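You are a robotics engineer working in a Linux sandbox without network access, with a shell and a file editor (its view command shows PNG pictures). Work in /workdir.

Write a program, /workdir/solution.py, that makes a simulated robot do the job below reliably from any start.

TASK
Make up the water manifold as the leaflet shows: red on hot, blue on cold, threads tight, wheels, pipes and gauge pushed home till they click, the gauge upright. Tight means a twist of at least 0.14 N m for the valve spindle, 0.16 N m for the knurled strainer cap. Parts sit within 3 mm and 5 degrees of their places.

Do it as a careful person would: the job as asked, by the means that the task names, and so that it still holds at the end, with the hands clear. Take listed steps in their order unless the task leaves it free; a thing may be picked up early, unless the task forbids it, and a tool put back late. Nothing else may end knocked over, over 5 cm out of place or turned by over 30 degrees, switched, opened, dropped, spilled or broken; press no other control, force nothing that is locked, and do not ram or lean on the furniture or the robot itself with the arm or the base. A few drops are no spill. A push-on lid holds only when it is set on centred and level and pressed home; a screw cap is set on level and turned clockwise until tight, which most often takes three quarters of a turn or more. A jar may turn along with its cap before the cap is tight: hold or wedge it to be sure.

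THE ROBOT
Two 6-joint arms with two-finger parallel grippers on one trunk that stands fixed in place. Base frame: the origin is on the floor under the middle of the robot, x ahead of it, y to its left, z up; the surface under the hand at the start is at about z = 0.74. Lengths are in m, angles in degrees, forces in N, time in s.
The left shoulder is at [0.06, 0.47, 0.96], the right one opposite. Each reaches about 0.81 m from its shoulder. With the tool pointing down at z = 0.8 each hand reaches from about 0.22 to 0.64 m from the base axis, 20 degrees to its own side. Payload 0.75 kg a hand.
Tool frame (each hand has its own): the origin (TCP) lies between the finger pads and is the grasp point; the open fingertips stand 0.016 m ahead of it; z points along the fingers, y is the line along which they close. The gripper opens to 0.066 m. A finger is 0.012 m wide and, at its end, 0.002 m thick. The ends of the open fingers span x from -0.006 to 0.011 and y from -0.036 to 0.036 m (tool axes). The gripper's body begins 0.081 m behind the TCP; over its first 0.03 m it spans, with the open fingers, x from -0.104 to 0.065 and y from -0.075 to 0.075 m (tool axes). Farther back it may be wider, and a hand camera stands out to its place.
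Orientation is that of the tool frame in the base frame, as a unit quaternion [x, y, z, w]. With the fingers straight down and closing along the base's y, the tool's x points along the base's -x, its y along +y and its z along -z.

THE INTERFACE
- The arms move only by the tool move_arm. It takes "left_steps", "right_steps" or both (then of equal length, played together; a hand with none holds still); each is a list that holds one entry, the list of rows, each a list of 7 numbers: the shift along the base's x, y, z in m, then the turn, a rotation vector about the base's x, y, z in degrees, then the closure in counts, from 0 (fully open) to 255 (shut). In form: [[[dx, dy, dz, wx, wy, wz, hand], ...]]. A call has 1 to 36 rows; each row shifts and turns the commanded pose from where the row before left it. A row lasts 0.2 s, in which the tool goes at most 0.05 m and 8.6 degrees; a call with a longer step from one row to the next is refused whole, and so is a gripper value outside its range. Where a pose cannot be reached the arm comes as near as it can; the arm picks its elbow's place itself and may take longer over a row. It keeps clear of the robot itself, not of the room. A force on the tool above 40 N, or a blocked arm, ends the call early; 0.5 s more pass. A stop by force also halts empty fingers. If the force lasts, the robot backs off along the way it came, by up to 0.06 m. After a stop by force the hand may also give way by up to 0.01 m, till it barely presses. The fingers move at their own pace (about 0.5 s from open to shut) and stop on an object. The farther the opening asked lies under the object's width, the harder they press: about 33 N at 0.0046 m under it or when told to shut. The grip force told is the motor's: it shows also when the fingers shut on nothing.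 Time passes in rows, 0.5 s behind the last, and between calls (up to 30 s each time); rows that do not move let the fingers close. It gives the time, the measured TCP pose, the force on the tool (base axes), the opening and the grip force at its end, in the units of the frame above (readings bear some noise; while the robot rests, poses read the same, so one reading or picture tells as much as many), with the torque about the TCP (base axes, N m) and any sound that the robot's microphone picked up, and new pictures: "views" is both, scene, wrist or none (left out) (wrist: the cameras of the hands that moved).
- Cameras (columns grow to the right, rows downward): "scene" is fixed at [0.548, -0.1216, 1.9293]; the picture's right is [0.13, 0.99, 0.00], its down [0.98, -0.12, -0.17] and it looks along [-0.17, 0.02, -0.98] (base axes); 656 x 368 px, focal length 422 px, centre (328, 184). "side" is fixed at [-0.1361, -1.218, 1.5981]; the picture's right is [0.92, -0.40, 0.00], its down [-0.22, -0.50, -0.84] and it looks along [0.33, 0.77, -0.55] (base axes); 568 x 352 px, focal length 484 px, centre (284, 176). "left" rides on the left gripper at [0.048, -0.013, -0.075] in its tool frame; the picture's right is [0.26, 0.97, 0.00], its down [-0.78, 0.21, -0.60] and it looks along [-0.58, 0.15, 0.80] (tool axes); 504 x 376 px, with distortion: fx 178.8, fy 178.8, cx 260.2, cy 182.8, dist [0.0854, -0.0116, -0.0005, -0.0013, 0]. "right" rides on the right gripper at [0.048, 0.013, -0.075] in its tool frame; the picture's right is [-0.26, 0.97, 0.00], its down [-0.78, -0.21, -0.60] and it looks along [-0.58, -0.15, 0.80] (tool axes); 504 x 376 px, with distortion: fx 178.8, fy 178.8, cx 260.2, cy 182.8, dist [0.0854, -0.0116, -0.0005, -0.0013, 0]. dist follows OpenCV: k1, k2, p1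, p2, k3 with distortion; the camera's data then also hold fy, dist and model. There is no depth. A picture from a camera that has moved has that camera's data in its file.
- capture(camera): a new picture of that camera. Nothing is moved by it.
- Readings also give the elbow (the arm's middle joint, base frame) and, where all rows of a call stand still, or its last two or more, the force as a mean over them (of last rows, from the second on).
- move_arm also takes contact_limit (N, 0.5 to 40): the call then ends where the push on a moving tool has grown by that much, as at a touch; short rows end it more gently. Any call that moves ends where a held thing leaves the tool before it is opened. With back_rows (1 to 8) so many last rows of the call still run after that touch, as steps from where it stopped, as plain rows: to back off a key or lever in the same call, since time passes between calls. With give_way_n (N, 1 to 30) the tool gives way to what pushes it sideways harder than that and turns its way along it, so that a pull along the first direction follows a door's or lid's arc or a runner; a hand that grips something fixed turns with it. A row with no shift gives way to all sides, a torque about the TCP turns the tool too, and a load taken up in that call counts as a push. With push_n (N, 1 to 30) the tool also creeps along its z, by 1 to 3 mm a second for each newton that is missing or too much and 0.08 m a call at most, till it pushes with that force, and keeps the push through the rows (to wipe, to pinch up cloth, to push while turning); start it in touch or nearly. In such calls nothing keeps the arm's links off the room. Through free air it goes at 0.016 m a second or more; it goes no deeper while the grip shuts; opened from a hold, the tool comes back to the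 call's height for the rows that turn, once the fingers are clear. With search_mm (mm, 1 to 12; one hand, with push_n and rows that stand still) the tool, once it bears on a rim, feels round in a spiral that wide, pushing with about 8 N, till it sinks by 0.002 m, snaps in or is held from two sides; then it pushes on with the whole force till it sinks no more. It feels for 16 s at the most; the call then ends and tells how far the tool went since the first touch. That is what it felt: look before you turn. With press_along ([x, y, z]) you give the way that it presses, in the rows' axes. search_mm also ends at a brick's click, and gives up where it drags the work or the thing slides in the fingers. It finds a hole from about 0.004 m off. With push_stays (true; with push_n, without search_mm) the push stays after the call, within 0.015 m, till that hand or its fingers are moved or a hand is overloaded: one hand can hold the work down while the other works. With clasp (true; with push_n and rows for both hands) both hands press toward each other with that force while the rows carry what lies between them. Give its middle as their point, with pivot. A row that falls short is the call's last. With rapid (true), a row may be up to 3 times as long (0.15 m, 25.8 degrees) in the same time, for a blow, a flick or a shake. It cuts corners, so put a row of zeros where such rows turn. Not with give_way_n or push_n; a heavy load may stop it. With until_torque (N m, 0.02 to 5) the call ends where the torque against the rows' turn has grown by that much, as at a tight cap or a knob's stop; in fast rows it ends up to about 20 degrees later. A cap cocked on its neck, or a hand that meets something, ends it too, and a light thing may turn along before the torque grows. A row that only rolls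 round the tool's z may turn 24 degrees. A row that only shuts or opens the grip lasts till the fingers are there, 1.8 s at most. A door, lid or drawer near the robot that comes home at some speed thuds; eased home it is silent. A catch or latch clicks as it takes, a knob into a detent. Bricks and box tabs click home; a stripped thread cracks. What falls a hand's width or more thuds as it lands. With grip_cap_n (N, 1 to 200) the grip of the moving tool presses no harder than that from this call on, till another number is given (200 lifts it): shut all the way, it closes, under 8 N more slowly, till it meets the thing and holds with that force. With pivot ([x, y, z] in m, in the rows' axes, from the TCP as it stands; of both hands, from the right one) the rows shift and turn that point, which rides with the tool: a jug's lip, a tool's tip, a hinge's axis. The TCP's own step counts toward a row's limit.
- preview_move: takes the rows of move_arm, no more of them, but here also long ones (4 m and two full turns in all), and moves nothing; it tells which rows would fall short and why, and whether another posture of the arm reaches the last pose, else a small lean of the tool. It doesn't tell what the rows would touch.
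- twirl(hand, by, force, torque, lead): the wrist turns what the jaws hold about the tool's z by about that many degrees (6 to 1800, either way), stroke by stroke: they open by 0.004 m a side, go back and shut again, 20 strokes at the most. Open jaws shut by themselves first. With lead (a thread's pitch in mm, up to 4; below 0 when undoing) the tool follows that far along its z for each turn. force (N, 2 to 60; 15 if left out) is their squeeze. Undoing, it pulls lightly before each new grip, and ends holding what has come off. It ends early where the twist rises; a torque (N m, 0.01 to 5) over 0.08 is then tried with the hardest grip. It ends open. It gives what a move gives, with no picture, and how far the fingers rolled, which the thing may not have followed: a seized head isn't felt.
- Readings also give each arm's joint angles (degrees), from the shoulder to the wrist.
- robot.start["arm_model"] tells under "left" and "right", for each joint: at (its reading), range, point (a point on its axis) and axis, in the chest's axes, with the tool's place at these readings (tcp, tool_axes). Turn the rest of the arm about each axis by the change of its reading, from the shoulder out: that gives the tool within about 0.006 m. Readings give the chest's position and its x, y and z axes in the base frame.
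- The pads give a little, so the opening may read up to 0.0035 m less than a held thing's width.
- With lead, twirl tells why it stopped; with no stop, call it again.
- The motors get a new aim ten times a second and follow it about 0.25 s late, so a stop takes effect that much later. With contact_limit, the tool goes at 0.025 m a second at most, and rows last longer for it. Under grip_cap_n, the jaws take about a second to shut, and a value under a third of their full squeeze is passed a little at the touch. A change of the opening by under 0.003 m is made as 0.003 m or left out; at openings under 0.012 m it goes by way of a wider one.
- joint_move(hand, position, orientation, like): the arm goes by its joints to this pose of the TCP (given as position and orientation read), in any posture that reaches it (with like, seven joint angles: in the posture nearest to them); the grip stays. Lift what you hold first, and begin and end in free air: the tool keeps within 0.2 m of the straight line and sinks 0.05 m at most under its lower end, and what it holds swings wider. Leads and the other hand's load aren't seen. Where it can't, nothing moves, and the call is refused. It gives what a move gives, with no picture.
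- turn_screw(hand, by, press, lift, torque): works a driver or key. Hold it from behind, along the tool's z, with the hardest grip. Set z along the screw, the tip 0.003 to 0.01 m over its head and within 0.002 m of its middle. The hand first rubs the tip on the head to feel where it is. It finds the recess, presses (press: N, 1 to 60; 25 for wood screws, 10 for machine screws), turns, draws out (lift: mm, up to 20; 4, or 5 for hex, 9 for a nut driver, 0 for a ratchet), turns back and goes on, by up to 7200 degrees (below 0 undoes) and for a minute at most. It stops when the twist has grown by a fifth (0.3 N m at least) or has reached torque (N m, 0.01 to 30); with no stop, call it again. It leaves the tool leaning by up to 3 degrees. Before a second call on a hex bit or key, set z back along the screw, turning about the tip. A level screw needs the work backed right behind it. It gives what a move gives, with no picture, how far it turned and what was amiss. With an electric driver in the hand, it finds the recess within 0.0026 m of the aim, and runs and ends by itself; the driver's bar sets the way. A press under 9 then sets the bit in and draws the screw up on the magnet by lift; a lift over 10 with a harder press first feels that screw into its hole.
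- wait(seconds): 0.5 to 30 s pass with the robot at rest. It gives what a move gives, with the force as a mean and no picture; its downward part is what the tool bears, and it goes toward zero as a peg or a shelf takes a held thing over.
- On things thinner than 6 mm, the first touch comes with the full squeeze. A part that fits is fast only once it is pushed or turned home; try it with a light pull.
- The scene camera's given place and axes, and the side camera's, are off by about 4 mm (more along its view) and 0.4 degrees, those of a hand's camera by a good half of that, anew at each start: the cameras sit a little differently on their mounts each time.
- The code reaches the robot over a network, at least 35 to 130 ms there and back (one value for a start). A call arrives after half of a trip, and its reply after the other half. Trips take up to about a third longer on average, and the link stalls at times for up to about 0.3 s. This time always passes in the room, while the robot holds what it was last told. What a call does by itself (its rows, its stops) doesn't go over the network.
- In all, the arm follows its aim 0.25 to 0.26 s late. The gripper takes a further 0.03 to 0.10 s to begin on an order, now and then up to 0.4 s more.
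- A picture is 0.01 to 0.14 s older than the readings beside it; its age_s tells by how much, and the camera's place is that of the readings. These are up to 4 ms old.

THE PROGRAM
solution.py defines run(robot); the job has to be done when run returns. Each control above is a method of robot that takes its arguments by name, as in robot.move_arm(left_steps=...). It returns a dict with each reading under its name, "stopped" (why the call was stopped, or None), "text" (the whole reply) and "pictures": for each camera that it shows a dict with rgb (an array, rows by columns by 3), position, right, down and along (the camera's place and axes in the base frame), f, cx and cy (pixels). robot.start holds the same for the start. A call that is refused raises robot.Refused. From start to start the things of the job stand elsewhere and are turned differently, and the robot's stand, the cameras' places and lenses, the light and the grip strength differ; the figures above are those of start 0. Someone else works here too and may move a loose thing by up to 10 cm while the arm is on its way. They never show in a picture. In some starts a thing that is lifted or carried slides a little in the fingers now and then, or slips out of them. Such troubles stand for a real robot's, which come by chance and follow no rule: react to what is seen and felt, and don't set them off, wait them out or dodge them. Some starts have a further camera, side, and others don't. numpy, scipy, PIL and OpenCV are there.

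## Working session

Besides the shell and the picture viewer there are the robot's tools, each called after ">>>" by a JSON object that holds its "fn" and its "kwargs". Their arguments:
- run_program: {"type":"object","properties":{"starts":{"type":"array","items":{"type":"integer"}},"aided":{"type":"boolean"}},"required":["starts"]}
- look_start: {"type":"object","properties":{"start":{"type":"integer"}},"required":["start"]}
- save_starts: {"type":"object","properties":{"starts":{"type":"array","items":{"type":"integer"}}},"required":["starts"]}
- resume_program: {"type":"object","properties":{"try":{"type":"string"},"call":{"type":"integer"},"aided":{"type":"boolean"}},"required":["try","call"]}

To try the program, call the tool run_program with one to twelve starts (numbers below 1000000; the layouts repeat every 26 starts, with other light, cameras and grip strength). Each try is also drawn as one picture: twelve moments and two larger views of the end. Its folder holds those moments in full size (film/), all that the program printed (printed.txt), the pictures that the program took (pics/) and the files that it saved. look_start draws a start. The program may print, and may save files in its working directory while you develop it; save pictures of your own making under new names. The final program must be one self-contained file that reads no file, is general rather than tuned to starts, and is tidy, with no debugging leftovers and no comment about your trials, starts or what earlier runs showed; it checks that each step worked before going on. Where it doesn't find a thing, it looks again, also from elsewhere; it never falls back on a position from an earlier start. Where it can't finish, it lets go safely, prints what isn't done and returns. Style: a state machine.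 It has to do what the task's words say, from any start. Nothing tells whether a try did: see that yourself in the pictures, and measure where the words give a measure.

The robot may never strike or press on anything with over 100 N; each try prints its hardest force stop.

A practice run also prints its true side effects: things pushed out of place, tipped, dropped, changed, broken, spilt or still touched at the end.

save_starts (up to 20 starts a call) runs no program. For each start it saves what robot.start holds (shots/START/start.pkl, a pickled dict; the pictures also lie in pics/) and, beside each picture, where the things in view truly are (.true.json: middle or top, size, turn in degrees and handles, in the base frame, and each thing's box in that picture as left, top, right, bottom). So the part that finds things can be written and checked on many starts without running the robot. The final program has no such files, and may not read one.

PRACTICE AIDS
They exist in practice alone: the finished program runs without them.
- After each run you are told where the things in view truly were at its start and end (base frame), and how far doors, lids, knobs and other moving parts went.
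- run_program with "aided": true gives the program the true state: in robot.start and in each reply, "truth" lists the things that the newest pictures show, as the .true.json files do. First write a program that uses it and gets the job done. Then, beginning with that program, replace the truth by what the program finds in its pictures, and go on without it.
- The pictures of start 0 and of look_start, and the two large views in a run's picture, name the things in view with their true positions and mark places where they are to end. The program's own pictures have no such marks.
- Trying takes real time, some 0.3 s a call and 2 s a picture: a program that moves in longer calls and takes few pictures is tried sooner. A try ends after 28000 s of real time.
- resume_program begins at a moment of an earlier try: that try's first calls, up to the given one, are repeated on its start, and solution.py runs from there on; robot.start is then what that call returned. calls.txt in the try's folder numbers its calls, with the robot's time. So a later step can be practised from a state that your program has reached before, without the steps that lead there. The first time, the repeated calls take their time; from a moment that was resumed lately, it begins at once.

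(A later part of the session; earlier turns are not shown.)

>>> {"fn": "run_program", "kwargs": {"starts": [0], "aided": true}}

```text
start 0: the program ran to its end; ended at 79 s after 54 calls; force stops 0; side effects: none; picture: runs/011_start0/film.png
truly, at the start (base frame, m): mesh strainer middle [0.333, -0.505, 0.787], turned -75.0 degrees; valve spindle middle [0.387, -0.593, 0.752], turned -112.0 degrees; red handwheel middle [0.399, 0.068, 0.751], turned 72.0 degrees; red pipe tail middle [0.337, 0.187, 0.754], turned -90.0 degrees; valve spindle middle [0.333, -0.313, 0.752], turned -141.0 degrees; red handwheel middle [0.605, 0.26, 0.751], turned -49.0 degrees; red pipe tail middle [0.337, 0.281, 0.754], turned -90.0 degrees; valve spindle middle [0.345, -0.228, 0.752], turned 23.0 degrees; blue handwheel middle [0.608, -0.023, 0.751], turned -150.0 degrees; blue pipe tail middle [0.337, 0.137, 0.754], turned -90.0 degrees; valve spindle middle [0.401, -0.144, 0.752], turned 178.0 degrees; blue handwheel middle [0.424, -0.002, 0.751], turned 32.0 degrees; blue pipe tail middle [0.337, 0.235, 0.754], turned -90.0 degrees; knurled strainer cap middle [0.433, -0.487, 0.773], turned -116.0 degrees; pressure gauge middle [0.281, -0.08, 0.763], turned 68.0 degrees
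truly, at the end (base frame, m): mesh strainer middle [0.333, -0.505, 0.787], turned -75.0 degrees; valve spindle middle [0.387, -0.593, 0.752], turned -112.0 degrees; red handwheel middle [0.399, 0.068, 0.751], turned 72.0 degrees; red pipe tail middle [0.337, 0.187, 0.754], turned -90.0 degrees; valve spindle middle [0.333, -0.313, 0.752], turned -141.0 degrees; red handwheel middle [0.605, 0.26, 0.751], turned -49.0 degrees; red pipe tail middle [0.337, 0.281, 0.754], turned -90.0 degrees; valve spindle middle [0.345, -0.228, 0.752], turned 23.0 degrees; blue handwheel middle [0.608, -0.023, 0.751], turned -150.0 degrees; blue pipe tail middle [0.337, 0.137, 0.754], turned -90.0 degrees; valve spindle middle [0.401, -0.144, 0.752], turned 178.0 degrees; blue handwheel middle [0.424, -0.002, 0.751], turned 32.0 degrees; blue pipe tail middle [0.337, 0.235, 0.754], turned -90.0 degrees; knurled strainer cap middle [0.433, -0.487, 0.773], turned -116.0 degrees; pressure gauge middle [0.281, -0.08, 0.763], turned 68.0 degrees; folded orange t-shirt middle [0.445, 0.688, 0.769], turned -89.0 degrees
skip -0.17 0 25
left (0.77, 1068, array([ 5.72, -9.06, -3.12])) 1.01
skip -0.07 -20 15
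left (0.81, 530, array([-1.02,  0.51,  0.61])) 0.58
left (0.65, 925, array([ 0.16, -0.02,  1.23])) 0.13
left (0.67, 683, array([-0.75, -0.25,  0.4 ])) 0.1
skip -0.03 0 5
right (0.77, 822, array([ 0.61, -5.91, -0.62])) 1.02
right (0.77, 1184, array([ 0.65,  0.12, -0.78])) 1.63
right (0.72, 868, array([2.16, 0.05, 1.09])) 0.13
right (0.81, 530, array([ 1.23, -0.07,  0.63])) 0.13
right (0.68, 950, array([-0.12, -0.96, -0.01])) 0.2
right (0.68, 633, array([0.13, 0.08, 0.82])) 0.06
right (0.78, 667, array([ 0.58, -0.19,  0.35])) 0.12
[-0.86  0.27 -0.33  3.05  1.31  2.01] [ 1.07  0.37 -2.88] [ 1.08  0.23 -0.25 -1.53  0.   -3.64] [-2.52  0.02  0.96] [511.59  57.75 740.05] 0.27561231408156345
```

```bash
cd /workdir; ls; ls src exp dev runs; wc -l src/*.py exp/*.py dev/*.py; cat build.sh
```

```text
__pycache__
build.sh
dev
exp
pics
runs
shots
solution.py
src
start0
v
dev:
G1.pkl
G2.pkl
G3.pkl
__pycache__
ba.py
ba2.py
ba3.py
dv.py
edge.py
fr.py
fr2.py
fr3.py
fr4.py
fr5.py
grip.py
kc.py
kin.py
lib.py
mani.py
t1.py
t2.py
t3.py
util.py
views.pkl
views2.pkl
views3.pkl

exp:
common.py
e1.py
e2.py
e3.py
rec.py

runs:
003_start13
004_start0
005_start0
006_start0
007_start0
007_start1
007_start2
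008_start0
009_start0
011_start0

src:
m0_head.py
m1_kin.py
m2_arm.py
m3_shape.py
m4_vision.py
     8 src/m0_head.py
   146 src/m1_kin.py
   167 src/m2_arm.py
   144 src/m3_shape.py
   288 src/m4_vision.py
    15 exp/common.py
    36 exp/e1.py
    25 exp/e2.py
    17 exp/e3.py
    42 exp/rec.py
    95 dev/ba.py
    14 dev/ba2.py
     9 dev/ba3.py
    18 dev/dv.py
    72 dev/edge.py
    22 dev/fr.py
    48 dev/fr2.py
    23 dev/fr3.py
    20 dev/fr4.py
    16 dev/fr5.py
    20 dev/grip.py
    32 dev/kc.py
    36 dev/kin.py
   761 dev/lib.py
    19 dev/mani.py
    17 dev/t1.py
     6 dev/t2.py
     6 dev/t3.py
    41 dev/util.py
  2163 total
#!/bin/bash
# usage: build.sh [experiment file]
cd /workdir
out=solution.py; : > $out
first=1
for f in src/m[0-9]*.py; do [ $first = 1 ] || printf '\n\n' >> $out; cat $f >> $out; first=0; done
cp $out dev/lib.py
[ -n "$1" ] && { printf '\n\n' >> $out; cat "$1" >> $out; }
python -m py_compile $out
```

```bash
cd /workdir; cat src/m0_head.py src/m1_kin.py src/m2_arm.py
```

```text
"""Makes up the water manifold: spindles, wheels, strainer, cap, gauge and pipes, in the leaflet's order."""

import cv2
import numpy as np
from scipy import ndimage
from scipy.optimize import least_squares, minimize
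from scipy.spatial import ConvexHull
from scipy.spatial.transform import Rotation
# ---------------------------------------------------------------- geometry and kinematics

MM = 0.001
DEG = np.pi / 180
X, Y, Z = np.eye(3)
SIDES = ('left', 'right')
READING_SIGN = {'left': np.array([-1., 1, 1, -1, 1, -1]), 'right': np.ones(6)}
SHOULDER = {'left': np.array([0.06, 0.47, 0.96]), 'right': np.array([0.06, -0.47, 0.96])}
JOINT_MIN = np.radians([-175, -104, 2, -175, -105, -175])
JOINT_MAX = np.radians([175, 70, 178, 175, 126, 175])
UPPER_ARM = np.array([0.05955, 0, 0.3])
FOREARM = 0.3
HAND = 0.1997
MAX_OPENING = 0.066


def rot_x(a):
    c, s = np.cos(a), np.sin(a)
    return np.array([[1, 0, 0], [0, c, -s], [0, s, c]])


def rot_y(a):
    c, s = np.cos(a), np.sin(a)
    return np.array([[c, 0, s], [0, 1, 0], [-s, 0, c]])


def rot_z(a):
    c, s = np.cos(a), np.sin(a)
    return np.array([[c, -s, 0], [s, c, 0], [0, 0, 1]])


def to_matrix(vector):
    return cv2.Rodrigues(np.asarray(vector, float))[0]


def to_vector(matrix):
    return Rotation.from_matrix(matrix).as_rotvec()


def norm(v):
    return float(np.linalg.norm(v))


def unit(v):
    return np.asarray(v, float) / max(norm(v), 1e-12)


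def wrap(a, period=2 * np.pi):
    return (a + period / 2) % period - period / 2


def angle_between(a, b):
    return float(np.arccos(np.clip(unit(a) @ unit(b), -1, 1)))


def heading(v):
    return float(np.arctan2(v[1], v[0]))


def shortest_turn(a, b):
    """The smallest rotation that takes direction a to direction b."""
    axis = np.cross(a, b)
    if norm(axis) < 1e-9:
        axis = np.cross(a, X if abs(unit(a)[0]) < 0.9 else Y)
    return to_matrix(unit(axis) * angle_between(a, b))


class Pose:
    """A rigid transform: place p and axes R."""

    def __init__(self, p=(0, 0, 0), R=np.eye(3)):
        self.p = np.array(p, float)
        self.R = R

    def __matmul__(self, other):
        return Pose(self.p + self.R @ other.p, self.R @ other.R)

    def inv(self):
        return Pose(-self.R.T @ self.p, self.R.T)

    def apply(self, points):
        return points @ self.R.T + self.p

    def local(self, points):
        return (points - self.p) @ self.R

    def shifted(self, d):
        return Pose(self.p + d, self.R)

    def turned(self, turn, about):
        return Pose(about + turn @ (self.p - about), turn @ self.R)

    def toward(self, other, t):
        return Pose(self.p + t * (other.p - self.p), to_matrix(t * to_vector(other.R @ self.R.T)) @ self.R)

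    @property
    def axis(self):
        return self.R[:, 2]


def tool_axes(azimuth, lean, roll=0.0):
    """Fingers down, then leaned so that they point toward azimuth; the camera is on the low side."""
    return rot_z(azimuth) @ rot_y(np.pi - lean) @ rot_z(roll)


def chain(side, q):
    """Tool pose, joint axes and a point on each axis."""
    r1 = rot_z(q[0])
    r2 = r1 @ rot_y(q[1])
    r3 = r2 @ rot_y(q[2])
    r4 = r3 @ rot_z(q[3])
    r5 = r4 @ rot_y(q[4])
    r6 = r5 @ rot_z(q[5])
    base = SHOULDER[side]
    elbow = base + r2 @ UPPER_ARM
    wrist = elbow + r3[:, 2] * FOREARM
    axes = np.array([r1[:, 2], r2[:, 1], r3[:, 1], r4[:, 2], r5[:, 1], r6[:, 2]])
    return Pose(wrist + r6[:, 2] * HAND, r6), axes, np.array([base, base, elbow, wrist, wrist, wrist])


def forward(side, q):
    return chain(side, q)[0]


def jacobian(side, q):
    tool, axes, points = chain(side, q)
    return np.vstack([np.cross(axes, tool.p - points).T, axes.T])


def inverse(side, tool, near=np.zeros(6)):
    """The joint angles nearest to `near` that give this tool pose, or None."""
    w = tool.p - tool.axis * HAND - SHOULDER[side]
    upper, bend = norm(UPPER_ARM), np.arctan2(UPPER_ARM[0], UPPER_ARM[2])
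    c = (w @ w - upper ** 2 - FOREARM ** 2) / (2 * upper * FOREARM)
    if abs(c) > 1:
        return None
    e = np.arccos(c)
    q1 = heading(w)
    q2 = np.arctan2(np.hypot(w[0], w[1]), w[2]) - np.arctan2(FOREARM * np.sin(e), upper + FOREARM * c) - bend
    q3 = e + bend
    m = (rot_z(q1) @ rot_y(q2 + q3)).T @ tool.R
    q4, q5, q6 = np.arctan2(m[1, 2], m[0, 2]), np.arccos(np.clip(m[2, 2], -1, 1)), np.arctan2(m[2, 1], -m[2, 0])
    options = [np.array([q1, q2, q3, q4, q5, q6]),
               np.array([q1, q2, q3, wrap(q4 + np.pi), -q5, wrap(q6 + np.pi)])]
    options = [q for q in options if (q > JOINT_MIN).all() and (q < JOINT_MAX).all()]
    return min(options, key=lambda q: np.abs(q - near)[3:].sum()) if options else None
# ---------------------------------------------------------------- arm control

STIFFNESS = np.array([180., 185, 360, 40, 110, 30])
ROW_SHIFT = 0.048
ROW_TURN = 8.4 * DEG
MAX_ROWS = 36


class Trouble(Exception):
    """A step did not go as planned; the state machine decides how to go on."""


class Arm:
    """One arm. Its soft joints sag and stick, so each is aimed past its goal by what it is known to trail."""

    def __init__(self, robot, side):
        self.robot, self.side = robot, side
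        self.offset = np.zeros(6)
        self.trail = np.zeros((2, 6))
        self.way = np.zeros(6)
        self.closure = 0
        self.command = None
        self.read(robot.start)

    def read(self, reply):
        """Blends the coarse joint readings with the finer reading of the tool's pose."""
        side = self.side
        q = np.radians(np.delete(np.array(reply[side + '_joint angles'], float), 2)) * READING_SIGN[side]
        tool = forward(side, q)
        turn = Rotation.from_quat(reply[side + '_orientation']).as_matrix() @ tool.R.T
        weight = np.repeat([1 / (0.05 * MM), 1 / (0.04 * DEG)], 3)
        rows = np.vstack([jacobian(side, q) * weight[:, None], np.eye(6) / (0.03 * DEG)])
        miss = np.r_[np.r_[reply[side + '_position'] - tool.p, to_vector(turn)] * weight, np.zeros(6)]
        self.q = q + np.linalg.lstsq(rows, miss, rcond=None)[0]
        self.opening = reply[side + '_opening']
        self.force = np.array(reply.get(side + '_mean force', reply[side + '_ft_force']), float)
        self.torque = np.array(reply[side + '_ft_torque'], float)
        self.reply = reply

    @property
    def tool(self):
        return forward(self.side, self.q + self.offset)

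    def solve(self, tool, near=None):
        q = inverse(self.side, tool, self.q if near is None else near)
        return None if q is None else q - self.offset

    def aim(self, q, way):
        """The command that brings the joints to q when each comes from the given side (-1 to 1)."""
        upper, fore = np.sin(q[1] + 0.2), np.sin(q[1] + q[2])
        tool, axes, _ = chain(self.side, q)
        hand = axes @ np.cross(tool.axis, -Z)
        sag = np.array([0, 1.0 * upper + 0.72 * fore + 0.08 * hand[1], 0.33 * fore + 0.19 * hand[2],
                        0.2 * hand[3], 0.25 * hand[4], 0])
        friction = np.array([0.13, 0.6 * upper + 0.85 * fore + 0.15 * hand[1], 0.4, 0.13, 0.25, 0.17])
        learned = self.trail[0] * (1 - way) / 2 + self.trail[1] * (1 + way) / 2
        return q + (friction * way - sag) * DEG + learned

    def learn(self, goal, gain):
        miss = np.clip(goal - self.q, -0.6 * DEG, 0.6 * DEG) * gain * np.abs(self.way)
        self.trail[0] += miss * np.where(self.way < 0, 1, 0.3)
        self.trail[1] += miss * np.where(self.way > 0, 1, 0.3)
        self.trail = np.clip(self.trail, -1.2 * DEG, 1.2 * DEG)

    def swing(self, q):
        """Goes by the joints through free air; this also makes the command known again."""
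        self.way = np.where(np.abs(q - self.q) > 0.5 * DEG, np.sign(q - self.q), 0)
        command = np.clip(self.aim(q, self.way), JOINT_MIN, JOINT_MAX)
        tool = forward(self.side, command)
        like = np.insert(np.degrees(command * READING_SIGN[self.side]), 2, 0)
        try:
            self.read(self.robot.joint_move(hand=self.side, position=tool.p.tolist(), like=like.tolist(),
                                            orientation=Rotation.from_matrix(tool.R).as_quat().tolist()))
        except self.robot.Refused as why:
            raise Trouble(f'the {self.side} arm cannot swing there ({why})')
        self.command = command
        self.check_stop()

    def check_stop(self):
        if self.reply['stopped']:
            self.command = None
            raise Trouble(f"the {self.side} arm {self.reply['stopped']}")

    def play(self, commands, closures=None, rapid=False, **options):
        """Sends joint commands, one a row, as the tool steps that move_arm takes."""
        if self.command is None:
            self.command = self.q.copy()
        closures = closures or [self.closure] * len(commands)
        scale = 3 if rapid else 1
        if rapid:
            options['rapid'] = True
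        rows, last = [], forward(self.side, self.command)
        for command, closure in zip(commands, closures):
            tool = forward(self.side, command)
            shift, turn = tool.p - last.p, to_vector(tool.R @ last.R.T)
            n = max(1, int(np.ceil(max(norm(shift) / ROW_SHIFT, norm(turn) / ROW_TURN) / scale)))
            rows += [(np.r_[shift, np.degrees(turn)] / n).tolist() + [int(closure)]] * n
            last = tool
        self.closure = closures[-1]
        self.command = commands[-1]
        for i in range(0, len(rows), MAX_ROWS):
            self.read(self.robot.move_arm(**{self.side + '_steps': [rows[i:i + MAX_ROWS]]}, **options))
            self.check_stop()

    def joints_along(self, path):
        qs = [self.q]
        for tool in path:
            qs.append(self.solve(tool, qs[-1]))
            if qs[-1] is None:
                raise Trouble(f'a pose is out of the reach of the {self.side} arm')
        return qs[1:]

    def commands_along(self, qs):
        commands, turning = [], self.q.copy()
        for q in qs:
            moved = np.abs(q - turning) > 0.04 * DEG
            self.way = np.where(moved, np.sign(q - turning), self.way if commands else 0)
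            turning = np.where(moved, q, turning)
            commands.append(self.aim(q, self.way))
        return commands

    def follow(self, path, gain=0.5, **options):
        qs = self.joints_along(path)
        self.play(self.commands_along(qs), **options)
        self.learn(qs[-1], gain)

    def travel(self, stations, pace=1.0):
        """Goes through free air from one set of joint angles to the next, easing off at the end."""
        fine = [self.q]
        for q in stations:
            fine += list(np.linspace(fine[-1], q, 25)[1:])
        tools = [forward(self.side, q) for q in fine]
        rows = np.cumsum([0] + [max(norm(b.p - a.p) / 0.04, norm(to_vector(b.R @ a.R.T)) / (7.5 * DEG),
                                    np.abs(r - q).max() / (12 * DEG), 1e-6) / pace
                                for a, b, q, r in zip(tools, tools[1:], fine, fine[1:])])
        n = int(np.ceil(rows[-1]))
        marks = np.r_[0.5, np.arange(1.5, n), n - 0.15, n] / n * rows[-1] if n > 1 else rows[-1:]
        qs = np.array([np.interp(marks, rows, column) for column in np.array(fine).T]).T
        self.play(self.commands_along(qs), rapid=pace > 1)

    def line(self, goal, step=0.03, start=None):
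        """Poses on the straight way to the goal; the last steps are shorter, to arrive gently."""
        start = start or self.tool
        size = max(norm(goal.p - start.p) / step, norm(to_vector(goal.R @ start.R.T)) / (7 * DEG))
        n = max(1, int(np.ceil(size)))
        ts = np.arange(1, n + 1) / n
        if size > 0.5:
            ts = np.r_[ts[:-1], 1 - 0.25 / n, 1]
        return [start.toward(goal, t) for t in ts]

    def go(self, goal, step=0.03, **options):
        self.follow(self.line(goal, step), **options)

    def miss(self, goal):
        tool = self.tool
        return norm(goal.p - tool.p), norm(to_vector(goal.R @ tool.R.T))

    def settle(self, goal, within=0.6 * MM, tries=4):
        for _ in range(tries):
            shift, turn = self.miss(goal)
            if shift < within and turn < 1 * DEG:
                return
            self.follow([goal], gain=0.9)

    def grip(self, opening, **options):
        self.closure = int(round(255 * (1 - np.clip(opening / MAX_OPENING, 0, 1))))
        self.play([self.command if self.command is not None else self.q], **options)
```

```bash
cd /workdir; cat src/m3_shape.py src/m4_vision.py
```

```text
# ---------------------------------------------------------------- shapes (drawn in mm)

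def polygon(sides, radius, phase=0.0):
    a = phase * DEG + np.arange(sides) * 2 * np.pi / sides
    return radius * np.c_[np.cos(a), np.sin(a)]


def rectangle(x0, x1, y0, y1):
    return np.array([[x0, y0], [x1, y0], [x1, y1], [x0, y1]], float)


class Solid:
    """An upright cylinder or prism in its own frame. `shows` names the edges that a camera can make out."""

    def __init__(self, z0, z1, section, at=(0, 0, 0), axes=np.eye(3), shows='foot side top', rings=()):
        self.frame = Pose(np.array(at) * MM, axes)
        self.z0, self.z1, self.shows = z0 * MM, z1 * MM, shows
        self.radius = section * MM if np.isscalar(section) else None
        self.outline = (polygon(12, section) if self.radius else section) * MM
        self.rings = [(r * MM, z * MM) for r, z in rings]

    def planes(self):
        """Twelve side planes and two end planes, as outward normals and offsets."""
        along = np.roll(self.outline, -1, 0) - self.outline
        normals = np.c_[along[:, 1], -along[:, 0]] / np.linalg.norm(along, axis=1)[:, None]
        sides = np.c_[normals, np.zeros(len(normals)), (normals * self.outline).sum(1)]
        planes = np.vstack([np.resize(sides, (12, 4)), [0, 0, 1, self.z1], [0, 0, -1, -self.z0]])
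        normals = planes[:, :3] @ self.frame.R.T
        return np.c_[normals, planes[:, 3] + normals @ self.frame.p]

    def creases(self, step):
        """Points and tangents on the edges that do not depend on where the camera is."""
        found = [np.zeros((0, 6))]
        ends = [z for z, name in ((self.z0, 'foot'), (self.z1, 'top')) if name in self.shows]
        for r, z in self.rings + [(self.radius, z) for z in ends if self.radius]:
            around = polygon(max(12, int(2 * np.pi * r / step)), 1, 3)
            found.append(np.c_[r * around, np.full(len(around), z), -around[:, 1], around[:, 0], 0 * around[:, 0]])
        if not self.radius:
            for a, b in zip(self.outline, np.roll(self.outline, -1, 0)):
                found += [segment(np.r_[a, z], np.r_[b, z], step) for z in ends]
                if 'side' in self.shows:
                    found.append(segment(np.r_[a, self.z0], np.r_[a, self.z1], step))
        return self.placed(np.vstack(found))

    def silhouette(self, eye, step):
        e = self.frame.local(eye)
        if not self.radius or 'side' not in self.shows or np.hypot(e[0], e[1]) <= self.radius:
            return np.zeros((0, 6))
        spread = np.arccos(self.radius / np.hypot(e[0], e[1]))
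        feet = [self.radius * np.array([np.cos(a), np.sin(a)]) for a in (heading(e) - spread, heading(e) + spread)]
        return self.placed(np.vstack([segment(np.r_[f, self.z0], np.r_[f, self.z1], step) for f in feet]))

    def placed(self, samples):
        return np.c_[self.frame.apply(samples[:, :3]), samples[:, 3:] @ self.frame.R.T]

    def corners(self):
        return self.frame.apply(np.vstack([np.c_[self.outline, np.full(len(self.outline), z)]
                                           for z in (self.z0, self.z1)]))


def segment(a, b, step):
    n = max(1, int(round(norm(b - a) / step)))
    return np.c_[a + (np.arange(n)[:, None] + 0.5) / n * (b - a), np.tile(unit(b - a), (n, 1))]


def behind(points, eye, planes, margin):
    """Which points lie behind one of the convex bodies, each grown by the margin, as seen from the eye."""
    room = planes[..., 3] + margin - planes[..., :3] @ eye
    rate = np.einsum('bpi,ni->nbp', planes[..., :3], points - eye, optimize=True)
    t = room / np.where(np.abs(rate) < 1e-12, 1e-12, rate)
    enter = np.where(rate < 0, t, 0).max(2)
    leave = np.where(rate >= 0, t, 1).min(2)
    return (np.minimum(leave, 1) > np.maximum(enter, 0)).any(1)


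class Shape:
    """A thing made of solids: gives its visible edges and how far points are from it."""

    def __init__(self, solids, step=2.0):
        self.solids, self.step = solids, step * MM
        self.planes = np.array([s.planes() for s in solids])
        self.creases = np.vstack([s.creases(self.step) for s in solids])
        self.corners = np.vstack([s.corners() for s in solids])
        self.low, self.high = self.corners.min(0), self.corners.max(0)

    def edges(self, eye):
        samples = np.vstack([self.creases] + [s.silhouette(eye, self.step) for s in self.solids])
        return samples[~behind(samples[:, :3], eye, self.planes, -0.15 * MM)]

    def distance(self, points, up_to):
        """The least distance of the points from the shape; anything over up_to reads as up_to."""
        points = points[((points > self.low - up_to) & (points < self.high + up_to)).all(1)]
        if not len(points):
            return up_to
        depth = (points @ self.planes[..., :3].reshape(-1, 3).T).reshape(len(points), -1, 14) - self.planes[..., 3]
        flank, end = depth[..., :12].max(2), depth[..., 12:].max(2)
        outside = np.hypot(np.maximum(flank, 0), np.maximum(end, 0))
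        return min(up_to, float((outside + np.minimum(np.maximum(flank, end), 0)).min()))


TOWARD_ROBOT = rot_y(-np.pi / 2)
ALONG_BAR = rot_x(-np.pi / 2)
VALVE_Y = (0, -65, -145, -210)
GAUGE_Y, STRAINER_Y = -277, -345
BAR_Z, BOSS_TOP, STRAINER_TOP, OUTLET_X = 45, 78, 89.2, -45.3
PLATE = (-34.6, 44.2, -379.3, 49.5)
PLATE_TOP = 2.8


def manifold_solids():
    solids = [Solid(0, PLATE_TOP, rectangle(*PLATE), shows='top'),
              Solid(BAR_Z, BOSS_TOP - 0.3, 10.9, (0, GAUGE_Y, 0), shows='side', rings=[(10.4, 78), (7.4, 78)]),
              Solid(24, STRAINER_TOP, 19.9, (0, STRAINER_Y, 0), rings=[(12.3, STRAINER_TOP)])]
    for y in VALVE_Y:
        solids += [Solid(BAR_Z, BOSS_TOP - 0.3, 14.9, (0, y, 0), shows='side', rings=[(14.4, 78), (10.55, 78)]),
                   Solid(0, -OUTLET_X, 12.4, (0, y, BAR_Z), TOWARD_ROBOT, 'side top', [(8, -OUTLET_X)]),
                   Solid(39.4, 42, 12.8, (0, y, BAR_Z), TOWARD_ROBOT, 'foot top')]
    for y0, y1 in ((-97, 33), (STRAINER_Y, -115)):
        solids += [Solid(y0, y1, polygon(8, 16), (0, 0, BAR_Z), ALONG_BAR, 'foot side'),
                   Solid(y1 - 2, y1 + 6, polygon(6, 17.5), (0, 0, BAR_Z), ALONG_BAR)]
    solids += [Solid(PLATE_TOP, 37, rectangle(-18, 18, -7.5, 7.5), (0, y, 0), shows='foot side')
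               for y in (-32, -178, -308)]
    solids += [Solid(0, PLATE_TOP + 0.2, rectangle(-33.3, -21.5, -20.5, 20.5), (0, y, 0), shows='top')
               for y in (-35.4, -178.8)]
    return solids


MANIFOLD = Shape(manifold_solids(), 3.5)

# A finger, slice by slice from its tip: z, from x, to x, inner face, outer face.
FINGER = np.array([[16, -3, 8, 0, 2.5], [8, -5, 10, 0, 5], [0, -7, 12, 0, 7], [-10, -10.5, 15, 0.5, 10],
                   [-20, -14, 18, 1, 13], [-30, -18, 21, 2, 17], [-40, -22, 24.5, 3, 21],
                   [-52, -26, 30, 3.5, 23], [-64, -28, 32, 4, 24], [-81, -24, 27, 5, 24]]) * MM


def finger_points(opening, sign):
    z, x0, x1, y0, y1 = FINGER.T
    return np.vstack([np.c_[x, sign * (y + opening / 2), z] for x in (x0, (x0 + x1) / 2, x1) for y in (y0, y1)])


def finger_planes(opening):
    """Both fingers as convex bodies, for working out what they hide."""
    hull = ConvexHull(finger_points(opening, 1)).equations * [1, 1, 1, -1]
    return np.array([hull, hull * [1, -1, 1, 1]])
# ---------------------------------------------------------------- cameras and edge fitting

def given_pose(picture):
    axes = np.array([picture['right'], picture['down'], picture['along']], float).T
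    return Pose(picture['position'], to_matrix(to_vector(axes)))


class View:
    """A picture, the camera's pose and, for a hand camera, the hand that shows in it."""

    def __init__(self, picture, pose, tool=None, opening=None):
        self.rgb = np.asarray(picture['rgb'])
        self.image = self.rgb.astype(np.float32)
        self.pose, self.tool, self.opening = pose, tool, opening
        self.focal = np.array([picture['f'], picture.get('fy', picture['f'])], float)
        self.centre = np.array([picture['cx'], picture['cy']]) - 0.5
        self.lens = np.array(picture.get('dist', np.zeros(5)), float)
        self.fingers = finger_planes(opening) if tool else None

    def project(self, points):
        c = self.pose.local(points)
        x, y = (c[..., i] / np.maximum(c[..., 2], 1e-3) for i in (0, 1))
        k1, k2, p1, p2, _ = self.lens
        r2 = np.minimum(x * x + y * y, 4.0)
        g = 1 + k1 * r2 + k2 * r2 * r2
        bent = np.stack([x * g + 2 * p1 * x * y + p2 * (r2 + 2 * x * x),
                         y * g + p1 * (r2 + 2 * y * y) + 2 * p2 * x * y], -1)
        return bent * self.focal + self.centre

    def framed(self, points, border=4):
        pixels, size = self.project(points), np.array(self.rgb.shape[1::-1])
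        return (self.pose.local(points)[..., 2] > 0.02) & ((pixels > border) & (pixels < size - 1 - border)).all(-1)

    def shows(self, points, others=()):
        """Which points are in the picture and not behind the fingers or the other (shape, pose) pairs."""
        seen = self.framed(points)
        if self.tool and seen.any():
            seen[seen] = ~behind(self.tool.local(points[seen]), self.tool.local(self.pose.p), self.fingers, 0.8 * MM)
        for shape, pose in others:
            if seen.any():
                seen[seen] = ~behind(pose.local(points[seen]), pose.local(self.pose.p), shape.planes, -0.15 * MM)
        return seen

    def outline(self, shape, pose, others=()):
        """The shape's visible edge points and their tangents, in the shape's frame."""
        samples = shape.edges(pose.local(self.pose.p))
        samples = samples[self.shows(pose.apply(samples[:, :3]), others)]
        ray = pose.local(self.pose.p) - samples[:, :3]
        end_on = np.abs((ray * samples[:, 3:]).sum(1)) > 0.97 * np.linalg.norm(ray, axis=1)
        return samples[~end_on]

    def normals(self, samples, pose):
        points = pose.apply(samples[:, :3])
        pixels = self.project(points)
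        t = self.project(points + samples[:, 3:] @ pose.R.T * 1e-4) - pixels
        return points, pixels, t[:, ::-1] * [-1, 1] / np.maximum(np.linalg.norm(t, axis=1), 1e-9)[:, None]

    def sample(self, pixels, image=None):
        pixels = pixels.astype(np.float32)
        return cv2.remap(self.image if image is None else image, pixels[..., 0], pixels[..., 1], cv2.INTER_CUBIC,
                         borderMode=cv2.BORDER_REPLICATE)

    def nearest_edges(self, pixels, normals, spread):
        """How far along its normal each pixel has the likeliest edge, and how clear that choice is."""
        reach = np.ceil(2.5 * spread + 1)
        t = np.arange(-reach - 0.5, reach + 0.6, 0.5)
        across = pixels[:, None] + t[:, None] * normals[:, None]
        along = (normals[:, ::-1] * [-0.8, 0.8])[:, None]
        profile = sum(self.sample(across + k * along) for k in (-1, 0, 1)) / 3
        step = np.linalg.norm(profile[:, 2:] - profile[:, :-2], axis=2) / (0.35 + profile[:, 1:-1].mean(2) / 200)
        before, here, after = step[:, :-2], step[:, 1:-1], step[:, 2:]
        place = t[2:-2] + np.clip(0.25 * (before - after) / np.minimum(before - 2 * here + after, -1e-6), -1, 1)
        vote = ((here >= before) & (here > after)) * np.minimum(here, 40) ** 2 * np.exp(-0.5 * (place / spread) ** 2)
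        best = np.arange(len(pixels)), vote.argmax(1)
        return place[best], vote[best] / (vote.sum(1) + 72)


def nudged(pose, x):
    return Pose(pose.p + x[:3], to_matrix(x[3:]) @ pose.R)


def difference(pose, base):
    return np.r_[pose.p - base.p, to_vector(pose.R @ base.R.T)]


class Fit:
    """A fitted pose, the share of its edges that the pictures bear out, and what they tell about it."""

    def __init__(self, pose, score=0.0, count=0, information=np.zeros((6, 6))):
        self.pose, self.score, self.count, self.information = pose, score, count, information


def fit_edges(views, shape, pose, doubt, spreads=(3, 2, 1.5, 1, 1), others=(), expected=None):
    """Moves the pose till the shape's edges lie on those in the views. doubt: covariance about the expected pose."""
    prior, expected = np.linalg.inv(doubt), expected or pose
    for k, spread in enumerate(spreads):
        if k % 3 == 0:
            outlines = [view.outline(shape, pose, others) for view in views]
            if sum(map(len, outlines)) < 12:
                return Fit(pose)
        slopes, gaps, weights = [], [], []
        for view, samples in zip(views, outlines):
            if len(samples):
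                points, pixels, normals = view.normals(samples, pose)
                gap, weight = view.nearest_edges(pixels, normals, spread)
                shift = ((view.project(points + 1e-5 * np.eye(3)[:, None]) - pixels) * normals).sum(2).T / 1e-5
                slopes.append(np.c_[shift, np.cross(points - pose.p, shift)])
                gaps.append(gap)
                weights.append(weight)
        slope, gap, weight = np.vstack(slopes), np.concatenate(gaps), np.concatenate(weights)
        x = np.zeros(6)
        for _ in range(4):
            trust = 0.5 * weight / (spread ** 2 + 2.25 * (slope @ x - gap) ** 2)
            information = slope.T @ (slope * trust[:, None])
            x = np.linalg.solve(information + prior, slope.T @ (trust * gap) - prior @ difference(pose, expected))
        pose = nudged(pose, x)
    return Fit(pose, float(np.mean(weight * (np.abs(slope @ x - gap) < 0.9))), len(gap), information)


def doubt_of(shift, turn, axes=np.eye(3)):
    """Covariance of a pose from its spread along and about the given axes (mm, degrees)."""
    spread = np.r_[np.broadcast_to(shift, 3) * MM, np.broadcast_to(turn, 3) * DEG]
    frame = np.kron(np.eye(2), axes)
    return frame @ np.diag(spread ** 2) @ frame.T


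def edge_maps(view, blur):
    """For eight directions, how much the picture changes along that direction rather than across it."""
    smooth = cv2.GaussianBlur(view.image, (0, 0), 0.8)
    gx, gy = cv2.Sobel(smooth, cv2.CV_32F, 1, 0) / 8, cv2.Sobel(smooth, cv2.CV_32F, 0, 1) / 8
    xx, xy, yy = (gx * gx).sum(2), (gx * gy).sum(2), (gy * gy).sum(2)
    size = [np.sqrt(np.maximum(c * c * xx + 2 * c * s * xy + s * s * yy, 0)) for c, s in polygon(16, 1)[:8]]
    return np.array([cv2.GaussianBlur(np.clip((size[k] - size[k - 4]) / 15, -1, 1).astype(np.float32), (0, 0), blur)
                     for k in range(8)])


def edge_scores(view, maps, samples, pose, moved):
    """How well the edge samples match the picture in each of the moved copies of their points."""
    normals = view.normals(samples, pose)[2]
    direction = np.round(np.arctan2(normals[:, 1], normals[:, 0]) / np.pi * 8).astype(int) % 8
    pixels = np.clip(np.round(view.project(moved)).astype(int), 0, np.array(maps.shape[:0:-1]) - 1)
    return maps[direction, pixels[..., 1], pixels[..., 0]].mean(-1)


def lattice(*ranges):
    return np.stack(np.meshgrid(*ranges, indexing='ij'), -1).reshape(-1, len(ranges))


class Plan:
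    """A view redrawn as seen from straight above, true to scale at one height."""

    def __init__(self, view, z, low, high, cell):
        self.z, self.low, self.cell = z, np.array(low[:2], float), cell
        xs, ys = (np.arange(low[i], high[i], cell) for i in (0, 1))
        self.points = lattice(xs, ys, [z]).reshape(len(xs), len(ys), 3)
        self.image = np.clip(view.sample(view.project(self.points)), 0, 255)
        self.valid = view.framed(self.points, 1)

    def place(self, row, column):
        return np.r_[self.low + np.array([row, column]) * self.cell, self.z]

    def blobs(self, mask, least):
        """The points of each patch of the mask that covers at least that area, the largest first."""
        count, labels, stats, _ = cv2.connectedComponentsWithStats((mask & self.valid).astype(np.uint8))
        found = [self.points[labels == k] for k in range(1, count) if stats[k, 4] * self.cell ** 2 >= least]
        return sorted(found, key=len, reverse=True)


def main_direction(points):
    return np.linalg.svd(points - points.mean(0), full_matrices=False)[2][0]


def disc(radius):
    return cv2.getStructuringElement(cv2.MORPH_ELLIPSE, (2 * int(radius) + 1,) * 2)


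# ---------------------------------------------------------------- calibration

TABLE_Z = 0.74
BENCH_LOW, BENCH_HIGH = (0.2, -0.72), (0.8, 0.62)


def find_manifold(view):
    """The manifold's pose from the overhead picture: its brass bar first, then its edges."""
    plan = Plan(view, TABLE_Z + 0.055, BENCH_LOW, BENCH_HIGH, 2 * MM)
    red, green, blue = cv2.split(plan.image)
    brassy = (green - blue) / (red + 10)
    mask = (brassy > np.median(brassy) + 0.16) & (green > 0.66 * red)
    mask = cv2.morphologyEx(mask.astype(np.uint8), cv2.MORPH_CLOSE, np.ones((1, 19), np.uint8)) > 0
    maps, best = edge_maps(view, 1.0), Fit(None)
    for bar in plan.blobs(mask, 0.002)[:2]:
        axes = rot_z(wrap(heading(main_direction(bar)) - np.pi / 2, np.pi))
        pose = Pose(bar.mean(0) * [1, 1, 0] + axes @ [0, 0.168, TABLE_Z], axes)
        samples = view.outline(MANIFOLD, pose)[::2]
        shifts = lattice(np.arange(-12, 13, 3), np.arange(-120, 121, 3), [0]) * MM @ axes.T
        scores = edge_scores(view, maps, samples, pose, pose.apply(samples[:, :3]) + shifts[:, None])
        fit = fit_edges([view], MANIFOLD, pose.shifted(shifts[scores.argmax()]),
                        doubt_of([8, 8, 0.5], [0.1, 0.1, 3]), (2, 2, 1.5, 1, 1))
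        best = max(best, fit, key=lambda f: f.score)
    return best.pose if best.score > 0.25 else None


class Calibration:
    """Joint offsets, hand camera mounts and the manifold's pose, from all that the hands have seen of it."""

    ARM_SPREAD = np.r_[np.radians([1, 1, 1, 4, 4, 4]), [3 * MM] * 3, [0.3 * DEG] * 3]
    MANIFOLD_SPREAD = np.r_[8 * MM, 8 * MM, 0.7 * MM, 0.02 * DEG, 0.02 * DEG, 0.3 * DEG]

    def __init__(self, arms, manifold):
        self.arms, self.first, self.manifold = arms, manifold, manifold
        self.x = np.zeros(30)
        self.sightings = []

    def span(self, side):
        return slice(6, 18) if side == 'left' else slice(18, 30)

    def camera(self, side, q, given):
        x = self.x[self.span(side)]
        mount = nudged(forward(side, q).inv() @ given, x[6:])
        return forward(side, q + x[:6]) @ mount

    def view(self, arm, picture):
        view = View(picture, self.camera(arm.side, arm.q, given_pose(picture)), arm.tool, arm.opening)
        view.source = arm.side, arm.q.copy(), given_pose(picture)
        return view

    def seen_count(self, side):
        return sum(source[0] == side for source, _, _ in self.sightings)

    def wobble(self, view, shift, turn):
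        """Covariance of the manifold's pose that comes of a camera off by so many mm and degrees."""
        lever = np.eye(6)
        lever[:3, 3:] = np.cross(np.eye(3), self.manifold.p - view.pose.p).T
        return lever @ doubt_of(shift, turn) @ lever.T

    def guesses(self, view):
        """Poses of the manifold that match the view if the wrist is read up to 8 degrees wrong."""
        samples = view.outline(MANIFOLD, self.manifold)[::3]
        if len(samples) < 20:
            return []
        maps, points = edge_maps(view, 2.0), self.manifold.apply(samples[:, :3])
        turns = Rotation.from_rotvec(lattice(*[np.radians(np.arange(-8, 8.1, 1))] * 3)).as_matrix()
        found = []
        for pivot in (view.pose.p, view.tool.p - view.tool.axis * HAND):
            moved = pivot + (points - pivot) @ turns.transpose(0, 2, 1)
            order = np.argsort(-edge_scores(view, maps, samples, self.manifold, moved))
            found += [self.manifold.turned(turns[k], pivot) for k in order[[0, 6]]]
        return found

    def sight(self, view, others=()):
        """Fits the manifold in a hand camera's view and learns from it."""
        known = self.seen_count(view.source[0])
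        if known < 2:
            fits = [fit_edges([view], MANIFOLD, guess, self.wobble(view, 8, 4), (4, 3, 3, 2, 2, 1.5, 1, 1), others)
                    for guess in [self.manifold] + self.guesses(view)]
            fit = max(fits, key=lambda f: f.score)
        elif known < 5:
            fit = fit_edges([view], MANIFOLD, self.manifold, self.wobble(view, 4, 2), (5, 4, 3, 2, 1.5, 1, 1), others)
        else:
            fit = fit_edges([view], MANIFOLD, self.manifold, self.wobble(view, 1, 0.4), (2.5, 2, 1.5, 1, 1), others)
        if fit.score < 0.42 or fit.count < 120:
            return None
        doubt = np.linalg.inv(fit.information + np.eye(6)) + self.wobble(view, 0.25, 0.08)
        self.sightings.append((view.source, view.pose.inv() @ fit.pose, np.linalg.inv(doubt)))
        self.solve()
        return fit

    def solve(self):
        prior = np.r_[self.MANIFOLD_SPREAD, self.ARM_SPREAD, self.ARM_SPREAD] ** -2
        for k in range(4):
            normal, pull = np.diag(prior), -prior * self.x
            for (side, q, given), seen, weight in self.sightings:
                camera, span = self.camera(side, q, given), self.span(side)
                tool, axes, points = chain(side, q + self.x[span][:6])
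                where = camera @ seen
                slope = np.zeros((6, 30))
                slope[:, :6] = -np.eye(6)
                slope[:, span] = np.vstack([np.c_[np.cross(axes, where.p - points), axes],
                                            np.c_[tool.R.T, np.zeros((3, 3))],
                                            np.c_[np.cross(tool.R.T, where.p - camera.p), tool.R.T]]).T
                miss = difference(where, self.manifold)
                weight = weight / (1 + (k > 1) * miss @ weight @ miss / 40)
                normal += slope.T @ weight @ slope
                pull -= slope.T @ weight @ miss
            self.x += np.linalg.solve(normal, pull)
            self.manifold = nudged(self.first, self.x[:6])
        for side, arm in self.arms.items():
            arm.offset = self.x[self.span(side)][:6].copy()
```

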